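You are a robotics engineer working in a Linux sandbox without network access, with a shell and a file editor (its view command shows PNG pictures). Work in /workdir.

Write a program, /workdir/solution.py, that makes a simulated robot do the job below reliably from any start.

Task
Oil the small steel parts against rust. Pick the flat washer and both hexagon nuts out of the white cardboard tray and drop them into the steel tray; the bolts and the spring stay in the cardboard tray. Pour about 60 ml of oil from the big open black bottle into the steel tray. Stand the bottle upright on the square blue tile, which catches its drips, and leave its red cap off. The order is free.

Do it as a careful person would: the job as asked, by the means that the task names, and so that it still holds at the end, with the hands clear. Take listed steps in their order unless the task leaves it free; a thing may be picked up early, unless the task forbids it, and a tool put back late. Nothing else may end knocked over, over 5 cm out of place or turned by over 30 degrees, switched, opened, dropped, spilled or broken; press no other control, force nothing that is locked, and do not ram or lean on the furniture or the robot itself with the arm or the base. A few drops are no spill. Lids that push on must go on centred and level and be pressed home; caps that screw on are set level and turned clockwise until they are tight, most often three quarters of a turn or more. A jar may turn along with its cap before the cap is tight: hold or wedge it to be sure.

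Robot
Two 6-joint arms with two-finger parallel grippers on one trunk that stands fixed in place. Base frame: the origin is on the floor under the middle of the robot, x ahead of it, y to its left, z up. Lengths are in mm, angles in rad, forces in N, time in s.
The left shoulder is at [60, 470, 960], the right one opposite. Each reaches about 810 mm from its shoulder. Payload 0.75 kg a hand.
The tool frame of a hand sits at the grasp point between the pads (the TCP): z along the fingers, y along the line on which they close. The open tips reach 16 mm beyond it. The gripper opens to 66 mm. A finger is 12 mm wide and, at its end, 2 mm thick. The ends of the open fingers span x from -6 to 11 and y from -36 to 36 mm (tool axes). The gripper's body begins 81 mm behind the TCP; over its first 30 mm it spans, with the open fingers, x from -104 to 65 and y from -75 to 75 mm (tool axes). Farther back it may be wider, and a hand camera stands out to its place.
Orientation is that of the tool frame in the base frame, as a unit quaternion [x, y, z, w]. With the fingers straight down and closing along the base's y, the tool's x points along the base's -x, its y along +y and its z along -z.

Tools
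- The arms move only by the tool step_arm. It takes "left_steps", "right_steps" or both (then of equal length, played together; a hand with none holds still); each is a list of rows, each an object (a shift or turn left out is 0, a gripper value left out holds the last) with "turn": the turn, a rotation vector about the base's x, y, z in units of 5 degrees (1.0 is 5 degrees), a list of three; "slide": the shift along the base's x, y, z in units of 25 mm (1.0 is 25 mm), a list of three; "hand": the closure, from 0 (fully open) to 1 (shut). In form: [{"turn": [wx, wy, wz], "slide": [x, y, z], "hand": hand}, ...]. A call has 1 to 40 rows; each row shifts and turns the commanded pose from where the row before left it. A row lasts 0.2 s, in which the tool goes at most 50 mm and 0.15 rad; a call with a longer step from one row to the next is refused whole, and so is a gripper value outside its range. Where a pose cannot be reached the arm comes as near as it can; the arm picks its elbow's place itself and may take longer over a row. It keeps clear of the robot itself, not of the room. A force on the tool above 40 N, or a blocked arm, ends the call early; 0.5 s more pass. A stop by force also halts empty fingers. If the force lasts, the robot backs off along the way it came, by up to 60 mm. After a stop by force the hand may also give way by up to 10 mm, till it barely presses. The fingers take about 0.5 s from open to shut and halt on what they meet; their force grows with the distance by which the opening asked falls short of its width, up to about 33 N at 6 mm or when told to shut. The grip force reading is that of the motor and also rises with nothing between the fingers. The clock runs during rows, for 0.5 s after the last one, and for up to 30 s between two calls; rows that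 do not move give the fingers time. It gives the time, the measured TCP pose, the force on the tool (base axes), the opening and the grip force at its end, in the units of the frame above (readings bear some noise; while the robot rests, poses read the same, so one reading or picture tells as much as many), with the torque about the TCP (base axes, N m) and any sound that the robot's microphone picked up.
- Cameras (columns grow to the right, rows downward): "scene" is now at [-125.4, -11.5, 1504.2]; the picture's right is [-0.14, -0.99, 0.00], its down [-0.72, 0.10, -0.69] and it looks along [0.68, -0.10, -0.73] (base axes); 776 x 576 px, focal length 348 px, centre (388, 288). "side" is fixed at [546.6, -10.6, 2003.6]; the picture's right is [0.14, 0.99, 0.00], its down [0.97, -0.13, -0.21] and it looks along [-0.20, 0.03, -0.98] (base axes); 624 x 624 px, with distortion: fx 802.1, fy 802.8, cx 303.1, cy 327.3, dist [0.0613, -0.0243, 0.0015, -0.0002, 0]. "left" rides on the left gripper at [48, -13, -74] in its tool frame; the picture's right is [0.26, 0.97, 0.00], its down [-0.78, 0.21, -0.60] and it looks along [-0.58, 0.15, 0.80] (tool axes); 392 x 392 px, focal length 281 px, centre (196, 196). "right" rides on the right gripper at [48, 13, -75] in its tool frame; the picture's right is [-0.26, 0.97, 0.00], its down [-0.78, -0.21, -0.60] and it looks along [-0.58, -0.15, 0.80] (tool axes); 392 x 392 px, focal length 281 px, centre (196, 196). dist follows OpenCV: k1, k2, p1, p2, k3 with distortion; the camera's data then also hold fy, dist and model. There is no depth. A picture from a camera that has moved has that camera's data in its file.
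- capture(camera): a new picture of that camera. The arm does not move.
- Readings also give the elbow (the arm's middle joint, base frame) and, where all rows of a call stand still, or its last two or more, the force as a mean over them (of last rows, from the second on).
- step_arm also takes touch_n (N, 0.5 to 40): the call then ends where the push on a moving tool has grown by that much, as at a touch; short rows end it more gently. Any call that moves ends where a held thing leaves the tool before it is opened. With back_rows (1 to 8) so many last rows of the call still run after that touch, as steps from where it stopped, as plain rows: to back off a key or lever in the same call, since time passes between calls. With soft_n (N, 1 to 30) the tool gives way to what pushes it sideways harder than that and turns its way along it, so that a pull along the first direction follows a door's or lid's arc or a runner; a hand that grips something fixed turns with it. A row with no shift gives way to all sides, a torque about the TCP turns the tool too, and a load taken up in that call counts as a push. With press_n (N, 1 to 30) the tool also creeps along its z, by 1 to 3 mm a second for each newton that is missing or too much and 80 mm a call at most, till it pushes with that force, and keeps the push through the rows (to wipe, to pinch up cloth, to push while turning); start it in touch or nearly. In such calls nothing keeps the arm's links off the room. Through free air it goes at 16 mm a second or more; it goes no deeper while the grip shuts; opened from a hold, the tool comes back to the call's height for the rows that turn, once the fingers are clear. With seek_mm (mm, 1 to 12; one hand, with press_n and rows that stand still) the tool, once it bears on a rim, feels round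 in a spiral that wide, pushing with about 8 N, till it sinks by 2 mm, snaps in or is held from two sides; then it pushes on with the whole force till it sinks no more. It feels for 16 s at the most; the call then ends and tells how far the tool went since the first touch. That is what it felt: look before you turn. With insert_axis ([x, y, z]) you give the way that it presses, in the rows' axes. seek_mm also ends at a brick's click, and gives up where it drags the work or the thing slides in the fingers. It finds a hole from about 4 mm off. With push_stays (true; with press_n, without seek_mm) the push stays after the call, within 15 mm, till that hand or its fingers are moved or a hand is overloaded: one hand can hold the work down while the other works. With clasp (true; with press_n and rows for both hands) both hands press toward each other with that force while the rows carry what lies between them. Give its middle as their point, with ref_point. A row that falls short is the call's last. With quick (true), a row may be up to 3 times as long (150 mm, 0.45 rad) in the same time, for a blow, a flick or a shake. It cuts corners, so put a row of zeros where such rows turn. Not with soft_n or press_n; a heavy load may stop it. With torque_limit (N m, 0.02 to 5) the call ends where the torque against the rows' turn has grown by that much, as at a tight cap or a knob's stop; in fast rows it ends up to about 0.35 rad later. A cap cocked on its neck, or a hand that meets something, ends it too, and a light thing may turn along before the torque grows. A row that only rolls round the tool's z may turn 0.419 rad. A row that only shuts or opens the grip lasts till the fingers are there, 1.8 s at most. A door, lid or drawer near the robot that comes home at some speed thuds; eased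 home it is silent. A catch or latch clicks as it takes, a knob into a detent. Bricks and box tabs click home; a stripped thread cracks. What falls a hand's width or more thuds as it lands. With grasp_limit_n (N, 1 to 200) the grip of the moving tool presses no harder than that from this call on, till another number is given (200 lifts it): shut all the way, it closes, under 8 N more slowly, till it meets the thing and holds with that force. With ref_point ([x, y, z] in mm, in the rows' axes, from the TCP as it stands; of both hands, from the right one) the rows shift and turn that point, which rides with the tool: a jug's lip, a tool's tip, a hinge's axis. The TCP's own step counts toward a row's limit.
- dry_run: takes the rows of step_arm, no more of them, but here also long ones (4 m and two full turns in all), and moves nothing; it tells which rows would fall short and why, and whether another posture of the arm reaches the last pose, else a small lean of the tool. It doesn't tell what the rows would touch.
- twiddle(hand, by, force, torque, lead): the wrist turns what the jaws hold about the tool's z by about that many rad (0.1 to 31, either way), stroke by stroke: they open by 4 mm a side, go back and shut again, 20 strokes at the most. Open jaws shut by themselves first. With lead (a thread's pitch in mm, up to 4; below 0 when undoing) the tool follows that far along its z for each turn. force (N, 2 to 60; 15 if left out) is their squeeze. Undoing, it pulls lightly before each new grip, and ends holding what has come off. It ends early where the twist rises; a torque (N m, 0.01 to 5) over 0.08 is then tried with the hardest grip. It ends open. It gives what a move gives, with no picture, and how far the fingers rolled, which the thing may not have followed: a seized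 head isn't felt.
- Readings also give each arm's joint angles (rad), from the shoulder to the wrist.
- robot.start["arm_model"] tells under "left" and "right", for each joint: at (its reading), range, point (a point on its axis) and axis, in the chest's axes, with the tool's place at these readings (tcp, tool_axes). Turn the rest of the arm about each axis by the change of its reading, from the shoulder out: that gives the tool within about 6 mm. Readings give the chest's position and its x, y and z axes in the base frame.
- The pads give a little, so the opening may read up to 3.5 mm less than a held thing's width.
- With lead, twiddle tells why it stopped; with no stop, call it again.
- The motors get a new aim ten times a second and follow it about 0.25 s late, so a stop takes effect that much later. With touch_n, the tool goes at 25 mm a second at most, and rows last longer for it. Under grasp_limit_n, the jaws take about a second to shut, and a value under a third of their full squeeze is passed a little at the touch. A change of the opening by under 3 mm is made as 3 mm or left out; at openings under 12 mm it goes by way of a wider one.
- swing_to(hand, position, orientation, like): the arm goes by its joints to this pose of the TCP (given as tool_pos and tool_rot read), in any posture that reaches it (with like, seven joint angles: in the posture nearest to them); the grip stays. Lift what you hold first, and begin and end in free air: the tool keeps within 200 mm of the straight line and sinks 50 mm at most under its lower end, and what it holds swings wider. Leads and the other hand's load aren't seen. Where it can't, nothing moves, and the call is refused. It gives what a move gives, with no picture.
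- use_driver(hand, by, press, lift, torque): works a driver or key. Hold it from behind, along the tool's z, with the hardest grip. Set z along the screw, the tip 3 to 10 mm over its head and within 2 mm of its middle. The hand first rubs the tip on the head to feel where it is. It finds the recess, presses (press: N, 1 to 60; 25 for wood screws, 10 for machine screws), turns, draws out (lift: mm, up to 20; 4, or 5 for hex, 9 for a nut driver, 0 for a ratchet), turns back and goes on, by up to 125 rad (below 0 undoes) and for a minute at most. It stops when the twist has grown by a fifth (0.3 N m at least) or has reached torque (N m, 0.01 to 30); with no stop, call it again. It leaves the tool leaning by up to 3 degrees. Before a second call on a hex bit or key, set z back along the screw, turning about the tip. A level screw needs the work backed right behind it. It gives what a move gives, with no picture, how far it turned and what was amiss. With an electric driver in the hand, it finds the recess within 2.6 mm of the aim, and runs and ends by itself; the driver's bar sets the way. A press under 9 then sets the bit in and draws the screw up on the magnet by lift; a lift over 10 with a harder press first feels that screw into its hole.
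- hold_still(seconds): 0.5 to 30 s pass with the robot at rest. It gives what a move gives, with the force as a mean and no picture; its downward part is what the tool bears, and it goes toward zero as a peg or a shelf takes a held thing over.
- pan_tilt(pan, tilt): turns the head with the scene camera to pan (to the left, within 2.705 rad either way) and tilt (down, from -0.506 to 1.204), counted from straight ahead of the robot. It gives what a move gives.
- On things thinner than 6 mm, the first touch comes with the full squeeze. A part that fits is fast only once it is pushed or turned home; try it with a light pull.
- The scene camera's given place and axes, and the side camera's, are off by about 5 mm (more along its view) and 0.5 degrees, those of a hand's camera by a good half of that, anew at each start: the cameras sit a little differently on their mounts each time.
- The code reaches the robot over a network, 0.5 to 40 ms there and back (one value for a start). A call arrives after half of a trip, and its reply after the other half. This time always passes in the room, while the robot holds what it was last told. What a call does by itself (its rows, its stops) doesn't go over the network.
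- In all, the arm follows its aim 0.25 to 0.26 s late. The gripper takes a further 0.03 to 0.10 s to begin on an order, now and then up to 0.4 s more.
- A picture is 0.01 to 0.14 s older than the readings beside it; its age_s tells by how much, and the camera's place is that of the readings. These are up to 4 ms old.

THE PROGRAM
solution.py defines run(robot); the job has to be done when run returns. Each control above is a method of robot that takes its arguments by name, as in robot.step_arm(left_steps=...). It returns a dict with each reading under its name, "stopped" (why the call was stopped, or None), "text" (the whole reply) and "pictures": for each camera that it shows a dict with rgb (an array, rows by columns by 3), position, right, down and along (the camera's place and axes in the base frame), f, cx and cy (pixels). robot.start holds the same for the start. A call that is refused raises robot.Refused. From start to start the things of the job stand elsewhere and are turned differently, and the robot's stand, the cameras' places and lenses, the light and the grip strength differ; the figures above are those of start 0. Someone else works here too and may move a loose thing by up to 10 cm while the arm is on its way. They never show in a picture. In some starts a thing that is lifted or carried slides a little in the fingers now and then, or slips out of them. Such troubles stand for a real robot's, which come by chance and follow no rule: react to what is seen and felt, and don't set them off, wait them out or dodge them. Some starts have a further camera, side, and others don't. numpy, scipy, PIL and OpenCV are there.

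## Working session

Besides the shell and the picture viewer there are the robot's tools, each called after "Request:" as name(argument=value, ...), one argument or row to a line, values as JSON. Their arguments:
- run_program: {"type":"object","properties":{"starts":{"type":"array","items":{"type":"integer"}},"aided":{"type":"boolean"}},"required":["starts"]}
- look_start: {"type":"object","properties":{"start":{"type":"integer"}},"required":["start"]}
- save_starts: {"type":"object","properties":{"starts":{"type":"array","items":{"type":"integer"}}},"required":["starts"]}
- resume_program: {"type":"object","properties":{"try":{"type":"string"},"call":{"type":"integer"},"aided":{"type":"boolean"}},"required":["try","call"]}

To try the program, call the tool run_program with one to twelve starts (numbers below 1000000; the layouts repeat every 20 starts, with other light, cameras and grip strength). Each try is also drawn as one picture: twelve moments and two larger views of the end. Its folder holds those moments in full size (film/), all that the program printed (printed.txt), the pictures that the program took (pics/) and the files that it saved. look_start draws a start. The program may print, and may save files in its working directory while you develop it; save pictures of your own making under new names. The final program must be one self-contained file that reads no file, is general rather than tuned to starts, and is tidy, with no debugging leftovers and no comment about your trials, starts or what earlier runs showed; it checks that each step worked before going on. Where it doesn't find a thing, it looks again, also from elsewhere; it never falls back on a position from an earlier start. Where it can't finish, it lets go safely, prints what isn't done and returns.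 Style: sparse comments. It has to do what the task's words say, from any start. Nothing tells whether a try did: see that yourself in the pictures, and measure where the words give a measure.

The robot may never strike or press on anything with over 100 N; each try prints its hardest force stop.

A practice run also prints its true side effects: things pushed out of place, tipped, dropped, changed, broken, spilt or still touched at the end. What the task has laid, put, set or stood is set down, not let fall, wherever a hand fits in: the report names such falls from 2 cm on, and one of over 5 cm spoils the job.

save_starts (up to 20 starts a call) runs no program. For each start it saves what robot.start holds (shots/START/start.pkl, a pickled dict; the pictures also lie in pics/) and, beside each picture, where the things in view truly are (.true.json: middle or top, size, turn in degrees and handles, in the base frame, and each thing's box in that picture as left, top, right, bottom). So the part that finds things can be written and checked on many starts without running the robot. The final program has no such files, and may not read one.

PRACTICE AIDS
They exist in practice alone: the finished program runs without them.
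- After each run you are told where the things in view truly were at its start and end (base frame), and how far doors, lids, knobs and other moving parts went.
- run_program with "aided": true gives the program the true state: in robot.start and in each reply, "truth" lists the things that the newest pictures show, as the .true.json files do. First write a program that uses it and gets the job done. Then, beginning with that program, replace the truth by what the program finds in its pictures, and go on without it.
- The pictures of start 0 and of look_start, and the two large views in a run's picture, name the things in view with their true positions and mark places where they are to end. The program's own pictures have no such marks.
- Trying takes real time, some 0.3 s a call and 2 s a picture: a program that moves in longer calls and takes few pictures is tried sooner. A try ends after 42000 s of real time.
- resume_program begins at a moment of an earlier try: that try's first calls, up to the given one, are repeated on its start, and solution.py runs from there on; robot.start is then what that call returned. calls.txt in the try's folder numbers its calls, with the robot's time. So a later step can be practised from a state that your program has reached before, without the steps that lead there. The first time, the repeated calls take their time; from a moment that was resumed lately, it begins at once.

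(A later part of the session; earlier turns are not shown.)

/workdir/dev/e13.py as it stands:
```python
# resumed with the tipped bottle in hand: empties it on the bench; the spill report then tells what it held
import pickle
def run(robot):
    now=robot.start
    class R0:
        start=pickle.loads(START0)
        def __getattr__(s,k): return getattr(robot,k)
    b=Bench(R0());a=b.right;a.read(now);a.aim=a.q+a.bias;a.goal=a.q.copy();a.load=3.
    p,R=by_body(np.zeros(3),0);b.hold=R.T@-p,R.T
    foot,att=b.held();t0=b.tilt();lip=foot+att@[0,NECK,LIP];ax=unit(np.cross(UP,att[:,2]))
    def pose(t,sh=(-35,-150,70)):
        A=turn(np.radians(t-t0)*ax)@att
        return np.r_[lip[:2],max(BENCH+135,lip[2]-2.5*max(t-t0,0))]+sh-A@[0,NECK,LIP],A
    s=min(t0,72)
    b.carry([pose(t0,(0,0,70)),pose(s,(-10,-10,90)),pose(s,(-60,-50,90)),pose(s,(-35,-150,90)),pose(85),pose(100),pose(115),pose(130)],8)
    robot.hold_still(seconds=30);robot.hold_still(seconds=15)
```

View /workdir/v/m.png

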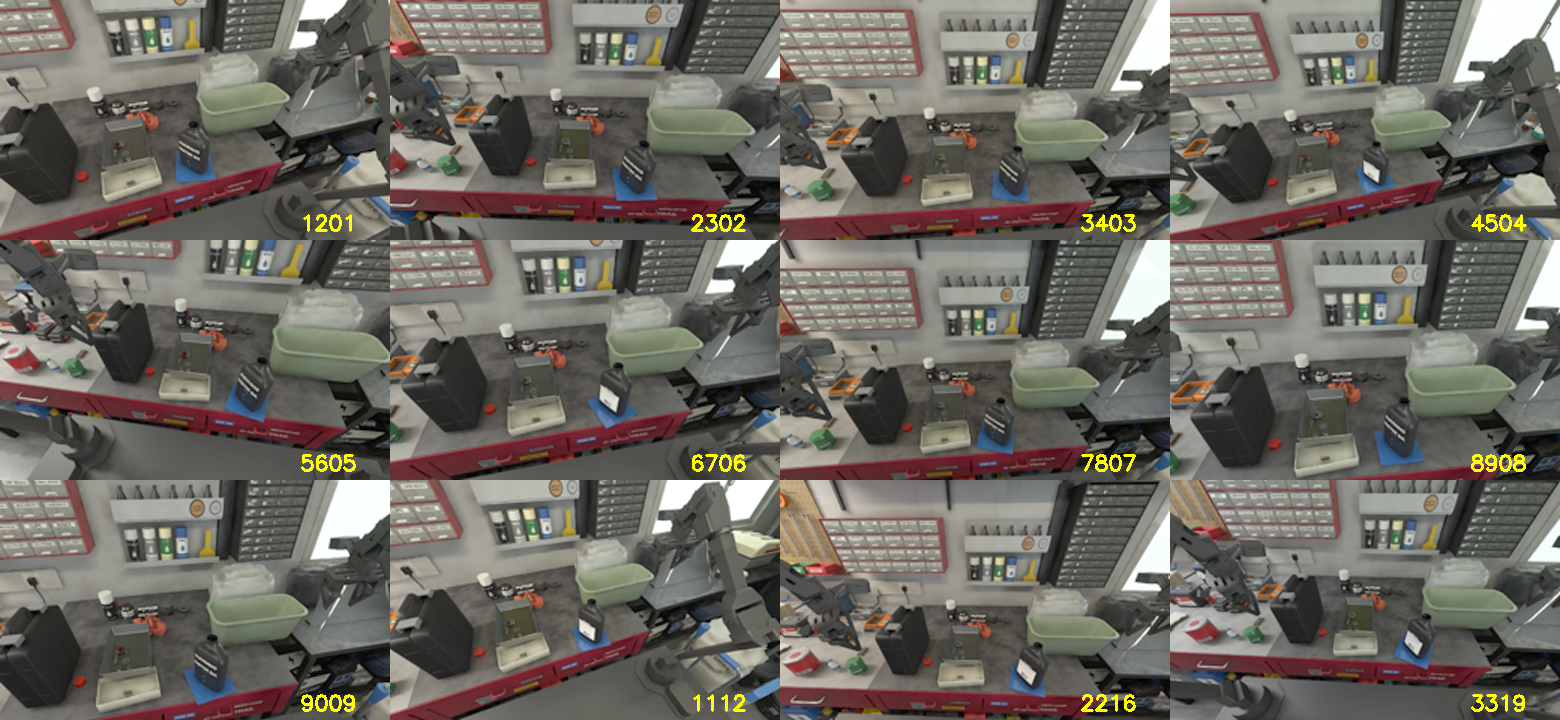

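View /workdir/runs/028_start7807/film.png

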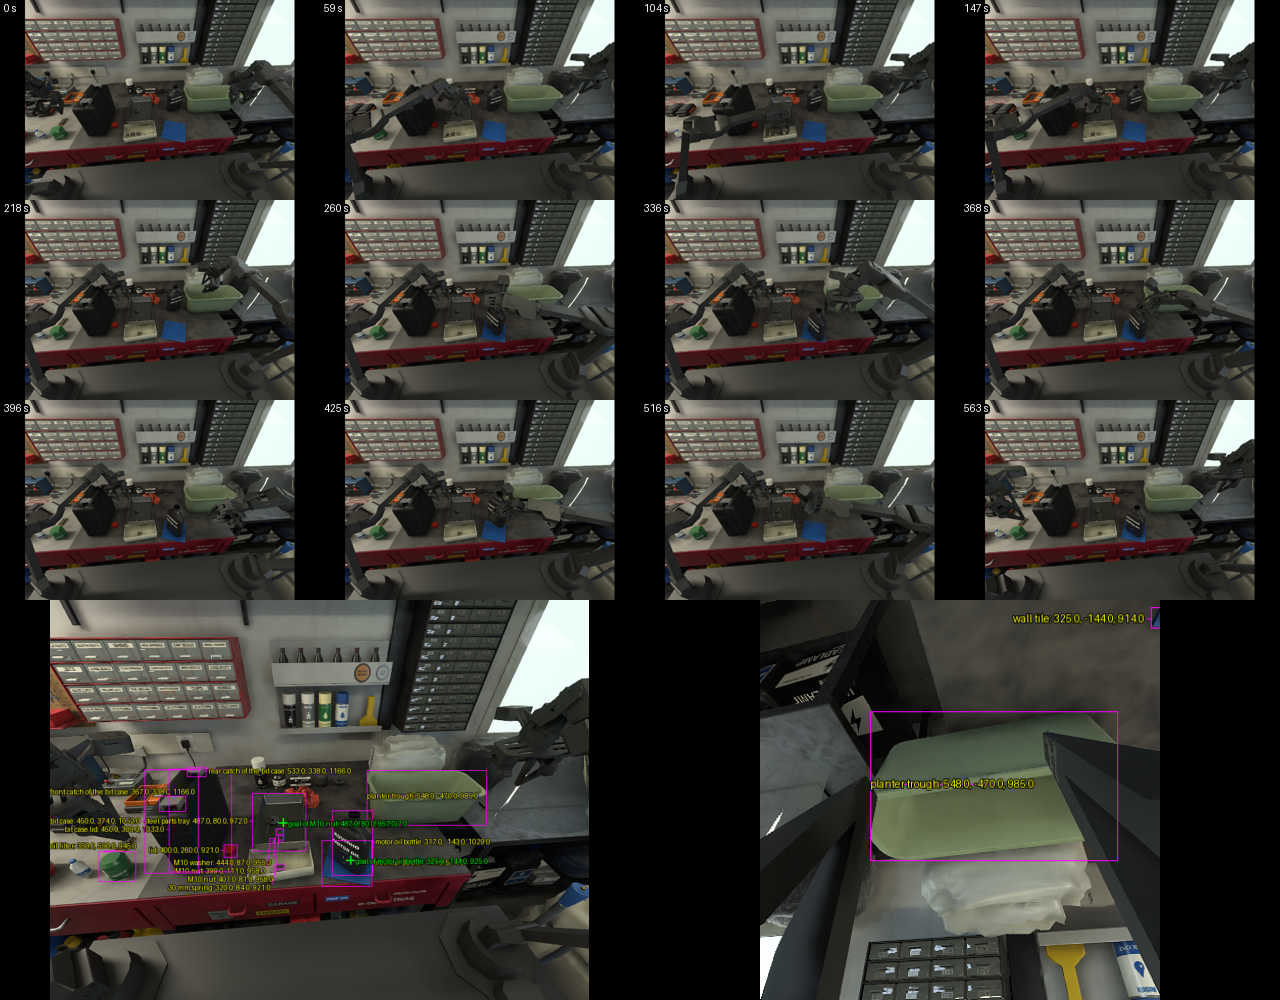

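View /workdir/runs/028_start8908/film.png

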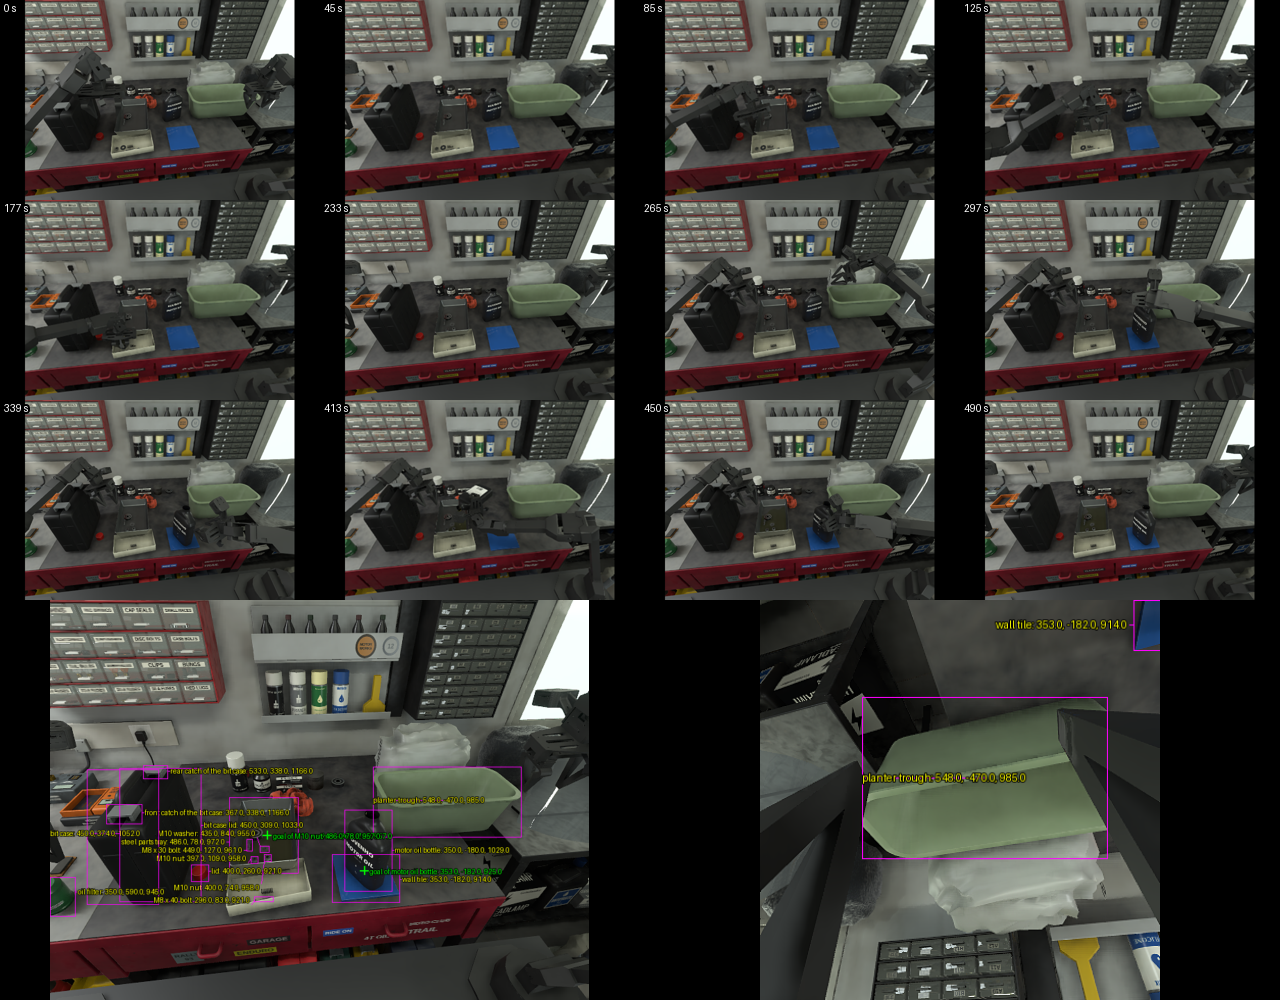

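```bash
cd /workdir && cat dev/solution_v1.py dev/start0.py dev/e13.py > solution.py; sed -n '272,288p' runs/028_start7807/calls.txt | tr '\n' ';'; echo; sed -n '218,240p' runs/028_start2302/calls.txt | tr '\n' ';'
```

```text
272 436.7 s step_arm;273 436.8 s capture;274 440.1 s step_arm;275 440.1 s capture;276 440.2 s capture;277 447.1 s capture;278 448.0 s step_arm;279 448.0 s capture;280 449.0 s step_arm;281 449.0 s capture;282 450.0 s step_arm;283 450.0 s capture;284 451.0 s step_arm;285 451.0 s capture;286 452.0 s step_arm;287 452.0 s capture;288 452.9 s step_arm;
218 332.2 s step_arm;219 333.3 s step_arm;220 336.2 s step_arm;221 336.2 s capture;222 339.4 s step_arm;223 339.4 s capture;224 339.4 s capture;225 345.6 s capture;226 346.6 s step_arm;227 346.6 s capture;228 347.5 s step_arm;229 347.5 s capture;230 348.4 s step_arm;231 348.4 s capture;232 349.4 s step_arm;233 349.4 s capture;234 350.3 s step_arm;235 350.3 s capture;236 351.2 s step_arm;237 351.2 s capture;238 352.2 s step_arm;239 352.2 s capture;240 353.1 s step_arm;
```

Request:
resume_program(
  try="028_start7807",
  call=391,
)

```text
start 7807: the program ran to its end; ended at 573 s after 10 calls; force stops 0; side effects: oil bottle tipped; spilled 168 ml or g; oil bottle is still touched; something was spilt; picture: runs/029_start7807/film.png
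truly, at the start (base frame, mm): M10 washer middle [320.0, 129.0, 915.0], turned -83.0 degrees; steel parts tray middle [490.0, 80.0, 973.0], turned 180.0 degrees; M10 nut middle [297.0, 51.0, 918.0], turned -85.0 degrees; M10 nut middle [313.0, 159.0, 918.0], turned -86.0 degrees; motor oil bottle middle [550.0, -181.0, 1021.0], turned -67.0 degrees; wall tile middle [325.0, -144.0, 914.0], turned 73.0 degrees; front catch of the bit case middle [367.0, 338.0, 1166.0], turned to -0.0 degrees (shut 0.0, open 80.0); bit case middle [450.0, 374.0, 1052.0], turned -90.0 degrees; oil filter middle [350.0, 590.0, 945.0], turned -180.0 degrees; bit case lid middle [450.0, 309.0, 1033.0], turned to -0.0 degrees (shut 0.0, open 88.0); rear catch of the bit case middle [533.0, 338.0, 1166.0], turned to -0.0 degrees (shut 0.0, open 80.0); planter trough middle [548.0, -470.0, 985.0], turned -90.0 degrees; threadlock bottle middle [350.0, 700.0, 945.0], turned -180.0 degrees; lid middle [400.0, 260.0, 921.0], turned -180.0 degrees; brake pad middle [470.0, 647.0, 915.0], turned -180.0 degrees; M8 x 40 bolt middle [287.0, 143.0, 921.0], turned -80.0 degrees
truly, at the end (base frame, mm): M10 washer middle [444.0, 87.0, 955.0], turned -75.0 degrees; steel parts tray middle [487.0, 80.0, 972.0], turned 180.0 degrees; M10 nut middle [399.0, 111.0, 958.0], turned -84.0 degrees; M10 nut middle [407.0, 81.0, 958.0], turned -82.0 degrees; motor oil bottle middle [417.0, -160.0, 1194.0], turned -134.0 degrees; wall tile middle [325.0, -144.0, 914.0], turned 73.0 degrees; front catch of the bit case middle [367.0, 338.0, 1166.0], turned to -0.0 degrees (shut 0.0, open 80.0); bit case lid middle [450.0, 309.0, 1033.0], turned to -0.0 degrees (shut 0.0, open 88.0); M8 x 30 bolt middle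 [451.0, 129.0, 961.0], turned 177.0 degrees; 42 mm ball bearing middle [495.0, 113.0, 960.0], turned 177.0 degrees; rear catch of the bit case middle [533.0, 338.0, 1166.0], turned to -0.0 degrees (shut 0.0, open 80.0); lid middle [400.0, 260.0, 921.0], turned -180.0 degrees; bit case middle [450.0, 374.0, 1052.0], turned -90.0 degrees; cardboard parts tray middle [330.0, 78.0, 930.0], turned -84.0 degrees; 30 mm spring middle [320.0, 84.0, 921.0], turned -87.0 degrees; M8 x 40 bolt middle [287.0, 141.0, 921.0], turned -79.0 degrees
truly, parts that move: front catch of the bit case turns from 0 (shut) to 80 (open) degrees: -0 at the start, -0 to -0 on the way, -0 at the end; bit case lid turns from 0 (shut) to 88 (open) degrees: -0 at the start, -0 to -0 on the way, -0 at the end; rear catch of the bit case turns from 0 (shut) to 80 (open) degrees: -0 at the start, -0 to -0 on the way, -0 at the end; far bench drawer slides from 0 (shut) to 416 (open) mm: 0 at the start, 0 to 0 on the way, 0 at the end; stickered bench drawer slides from 0 (shut) to 416 (open) mm: 0 at the start, 0 to 0 on the way, 0 at the end
```

Request:
resume_program(
  try="028_start7807",
  call=282,
)

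```text
start 7807: the program ran to its end; ended at 514 s after 10 calls; force stops 0; side effects: oil bottle tipped; spilled 232 ml or g; oil bottle is still touched; something was spilt; picture: runs/030_start7807/film.png
truly, at the start (base frame, mm): M10 washer middle [320.0, 129.0, 915.0], turned -83.0 degrees; steel parts tray middle [490.0, 80.0, 973.0], turned 180.0 degrees; M10 nut middle [297.0, 51.0, 918.0], turned -85.0 degrees; M10 nut middle [313.0, 159.0, 918.0], turned -86.0 degrees; motor oil bottle middle [550.0, -181.0, 1021.0], turned -67.0 degrees; wall tile middle [325.0, -144.0, 914.0], turned 73.0 degrees; front catch of the bit case middle [367.0, 338.0, 1166.0], turned to -0.0 degrees (shut 0.0, open 80.0); bit case middle [450.0, 374.0, 1052.0], turned -90.0 degrees; oil filter middle [350.0, 590.0, 945.0], turned -180.0 degrees; bit case lid middle [450.0, 309.0, 1033.0], turned to -0.0 degrees (shut 0.0, open 88.0); rear catch of the bit case middle [533.0, 338.0, 1166.0], turned to -0.0 degrees (shut 0.0, open 80.0); planter trough middle [548.0, -470.0, 985.0], turned -90.0 degrees; threadlock bottle middle [350.0, 700.0, 945.0], turned -180.0 degrees; lid middle [400.0, 260.0, 921.0], turned -180.0 degrees; brake pad middle [470.0, 647.0, 915.0], turned -180.0 degrees; M8 x 40 bolt middle [287.0, 143.0, 921.0], turned -80.0 degrees
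truly, at the end (base frame, mm): M10 washer middle [445.0, 87.0, 955.0], turned -75.0 degrees; steel parts tray middle [488.0, 80.0, 973.0], turned -180.0 degrees; M10 nut middle [399.0, 110.0, 958.0], turned -84.0 degrees; M10 nut middle [408.0, 81.0, 958.0], turned -82.0 degrees; motor oil bottle middle [419.0, -163.0, 1192.0], turned -136.0 degrees; wall tile middle [325.0, -144.0, 914.0], turned 73.0 degrees; front catch of the bit case middle [367.0, 338.0, 1166.0], turned to -0.0 degrees (shut 0.0, open 80.0); bit case lid middle [450.0, 309.0, 1033.0], turned to -0.0 degrees (shut 0.0, open 88.0); M8 x 30 bolt middle [452.0, 129.0, 961.0], turned 177.0 degrees; 42 mm ball bearing middle [495.0, 113.0, 960.0], turned 177.0 degrees; rear catch of the bit case middle [533.0, 338.0, 1166.0], turned to -0.0 degrees (shut 0.0, open 80.0); lid middle [400.0, 260.0, 921.0], turned -180.0 degrees; bit case middle [450.0, 374.0, 1052.0], turned -90.0 degrees; cardboard parts tray middle [331.0, 78.0, 930.0], turned -84.0 degrees; 30 mm spring middle [320.0, 84.0, 921.0], turned -87.0 degrees; M8 x 40 bolt middle [287.0, 141.0, 921.0], turned -79.0 degrees
truly, parts that move: front catch of the bit case turns from 0 (shut) to 80 (open) degrees: -0 at the start, -0 to -0 on the way, -0 at the end; bit case lid turns from 0 (shut) to 88 (open) degrees: -0 at the start, -0 to -0 on the way, -0 at the end; rear catch of the bit case turns from 0 (shut) to 80 (open) degrees: -0 at the start, -0 to -0 on the way, -0 at the end; far bench drawer slides from 0 (shut) to 416 (open) mm: 0 at the start, 0 to 0 on the way, 0 at the end; stickered bench drawer slides from 0 (shut) to 416 (open) mm: 0 at the start, 0 to 0 on the way, 0 at the end
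```

Request:
resume_program(
  try="028_start2302",
  call=345,
)

```text
start 2302: the program ran to its end; ended at 472 s after 10 calls; force stops 0; side effects: oil bottle tipped; spilled 129 ml or g; oil bottle is still touched; something was spilt; picture: runs/031_start2302/film.png
truly, at the start (base frame, mm): M10 washer middle [320.0, 129.0, 915.0], turned -83.0 degrees; steel parts tray middle [490.0, 80.0, 973.0], turned 180.0 degrees; M10 nut middle [297.0, 51.0, 918.0], turned -85.0 degrees; M10 nut middle [313.0, 159.0, 918.0], turned -86.0 degrees; motor oil bottle middle [479.0, -160.0, 1021.0], turned -139.0 degrees; wall tile middle [306.0, -177.0, 914.0], turned -177.0 degrees; front catch of the bit case middle [367.0, 338.0, 1166.0], turned to -0.0 degrees (shut 0.0, open 80.0); M8 x 40 bolt middle [287.0, 143.0, 921.0], turned -80.0 degrees; M8 x 40 bolt middle [295.0, 89.0, 921.0], turned -80.0 degrees; 30 mm spring middle [319.0, 93.0, 921.0], turned -88.0 degrees; cardboard parts tray middle [330.0, 80.0, 930.0], turned -84.0 degrees; M6 x 20 bolt middle [299.0, 20.0, 920.0], turned -81.0 degrees; planter trough middle [548.0, -470.0, 985.0], turned -90.0 degrees; M8 x 30 bolt middle [453.0, 129.0, 962.0], turned 177.0 degrees; bit case lid middle [450.0, 309.0, 1033.0], turned to -0.0 degrees (shut 0.0, open 88.0); lid middle [400.0, 260.0, 921.0], turned -180.0 degrees
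truly, at the end (base frame, mm): M10 washer middle [443.0, 88.0, 955.0], turned -76.0 degrees; steel parts tray middle [487.0, 79.0, 972.0], turned -180.0 degrees; M10 nut middle [398.0, 111.0, 958.0], turned -85.0 degrees; M10 nut middle [403.0, 79.0, 958.0], turned -105.0 degrees; motor oil bottle middle [410.0, -149.0, 1200.0], turned -134.0 degrees; wall tile middle [306.0, -177.0, 914.0], turned -177.0 degrees; front catch of the bit case middle [367.0, 338.0, 1166.0], turned to -0.0 degrees (shut 0.0, open 80.0); bit case lid middle [450.0, 309.0, 1033.0], turned to -0.0 degrees (shut 0.0, open 88.0); M8 x 30 bolt middle [451.0, 129.0, 961.0], turned 177.0 degrees; 42 mm ball bearing middle [494.0, 113.0, 960.0], turned 177.0 degrees; rear catch of the bit case middle [533.0, 338.0, 1166.0], turned to -0.0 degrees (shut 0.0, open 80.0); lid middle [400.0, 260.0, 921.0], turned -180.0 degrees; bit case middle [450.0, 374.0, 1052.0], turned -90.0 degrees; cardboard parts tray middle [331.0, 77.0, 930.0], turned -84.0 degrees; 30 mm spring middle [321.0, 85.0, 921.0], turned -87.0 degrees; M8 x 40 bolt middle [288.0, 140.0, 921.0], turned -80.0 degrees
truly, parts that move: front catch of the bit case turns from 0 (shut) to 80 (open) degrees: -0 at the start, -0 to -0 on the way, -0 at the end; bit case lid turns from 0 (shut) to 88 (open) degrees: -0 at the start, -0 to -0 on the way, -0 at the end; rear catch of the bit case turns from 0 (shut) to 80 (open) degrees: -0 at the start, -0 to -0 on the way, -0 at the end; far bench drawer slides from 0 (shut) to 416 (open) mm: 0 at the start, 0 to 0 on the way, 0 at the end; stickered bench drawer slides from 0 (shut) to 416 (open) mm: 0 at the start, 0 to 0 on the way, 0 at the end
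```

Request:
resume_program(
  try="028_start2302",
  call=230,
)

```text
start 2302: the program ran to its end; ended at 413 s after 10 calls; force stops 0; side effects: oil bottle tipped; spilled 190 ml or g; oil bottle is still touched; something was spilt; picture: runs/032_start2302/film.png
truly, at the start (base frame, mm): M10 washer middle [320.0, 129.0, 915.0], turned -83.0 degrees; steel parts tray middle [490.0, 80.0, 973.0], turned 180.0 degrees; M10 nut middle [297.0, 51.0, 918.0], turned -85.0 degrees; M10 nut middle [313.0, 159.0, 918.0], turned -86.0 degrees; motor oil bottle middle [479.0, -160.0, 1021.0], turned -139.0 degrees; wall tile middle [306.0, -177.0, 914.0], turned -177.0 degrees; front catch of the bit case middle [367.0, 338.0, 1166.0], turned to -0.0 degrees (shut 0.0, open 80.0); M8 x 40 bolt middle [287.0, 143.0, 921.0], turned -80.0 degrees; M8 x 40 bolt middle [295.0, 89.0, 921.0], turned -80.0 degrees; 30 mm spring middle [319.0, 93.0, 921.0], turned -88.0 degrees; cardboard parts tray middle [330.0, 80.0, 930.0], turned -84.0 degrees; M6 x 20 bolt middle [299.0, 20.0, 920.0], turned -81.0 degrees; planter trough middle [548.0, -470.0, 985.0], turned -90.0 degrees; M8 x 30 bolt middle [453.0, 129.0, 962.0], turned 177.0 degrees; bit case lid middle [450.0, 309.0, 1033.0], turned to -0.0 degrees (shut 0.0, open 88.0); lid middle [400.0, 260.0, 921.0], turned -180.0 degrees
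truly, at the end (base frame, mm): M10 washer middle [444.0, 88.0, 955.0], turned -76.0 degrees; steel parts tray middle [488.0, 80.0, 973.0], turned -180.0 degrees; M10 nut middle [398.0, 111.0, 958.0], turned -85.0 degrees; M10 nut middle [404.0, 79.0, 958.0], turned -105.0 degrees; motor oil bottle middle [411.0, -149.0, 1201.0], turned -135.0 degrees; wall tile middle [306.0, -177.0, 914.0], turned -177.0 degrees; front catch of the bit case middle [367.0, 338.0, 1166.0], turned to -0.0 degrees (shut 0.0, open 80.0); bit case lid middle [450.0, 309.0, 1033.0], turned to -0.0 degrees (shut 0.0, open 88.0); M8 x 30 bolt middle [451.0, 129.0, 961.0], turned 177.0 degrees; 42 mm ball bearing middle [495.0, 113.0, 960.0], turned 177.0 degrees; rear catch of the bit case middle [533.0, 338.0, 1166.0], turned to -0.0 degrees (shut 0.0, open 80.0); lid middle [400.0, 260.0, 921.0], turned -180.0 degrees; bit case middle [450.0, 374.0, 1052.0], turned -90.0 degrees; cardboard parts tray middle [331.0, 77.0, 930.0], turned -84.0 degrees; 30 mm spring middle [321.0, 85.0, 921.0], turned -87.0 degrees; M8 x 40 bolt middle [288.0, 140.0, 921.0], turned -80.0 degrees
truly, parts that move: front catch of the bit case turns from 0 (shut) to 80 (open) degrees: -0 at the start, -0 to -0 on the way, -0 at the end; bit case lid turns from 0 (shut) to 88 (open) degrees: -0 at the start, -0 to -0 on the way, -0 at the end; rear catch of the bit case turns from 0 (shut) to 80 (open) degrees: -0 at the start, -0 to -0 on the way, -0 at the end; far bench drawer slides from 0 (shut) to 416 (open) mm: 0 at the start, 0 to 0 on the way, 0 at the end; stickered bench drawer slides from 0 (shut) to 416 (open) mm: 0 at the start, 0 to 0 on the way, 0 at the end
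```

```bash
cd /workdir && cp dev/solution_v1.py solution.py && cmp solution.py runs/028_start3319/solution.py && cmp solution.py runs/023_start100/solution.py && echo identical; python3 -B -c "import solution; print(solution.run)"; grep -nE '\bopen\(|pickle|truth|#D|print\(' solution.py; grep -c '^def run' solution.py
```

```text
identical
<function run at 0x7fb3188a8a40>
1316:            print(f"Not done: {name} ({reason})")
1
```

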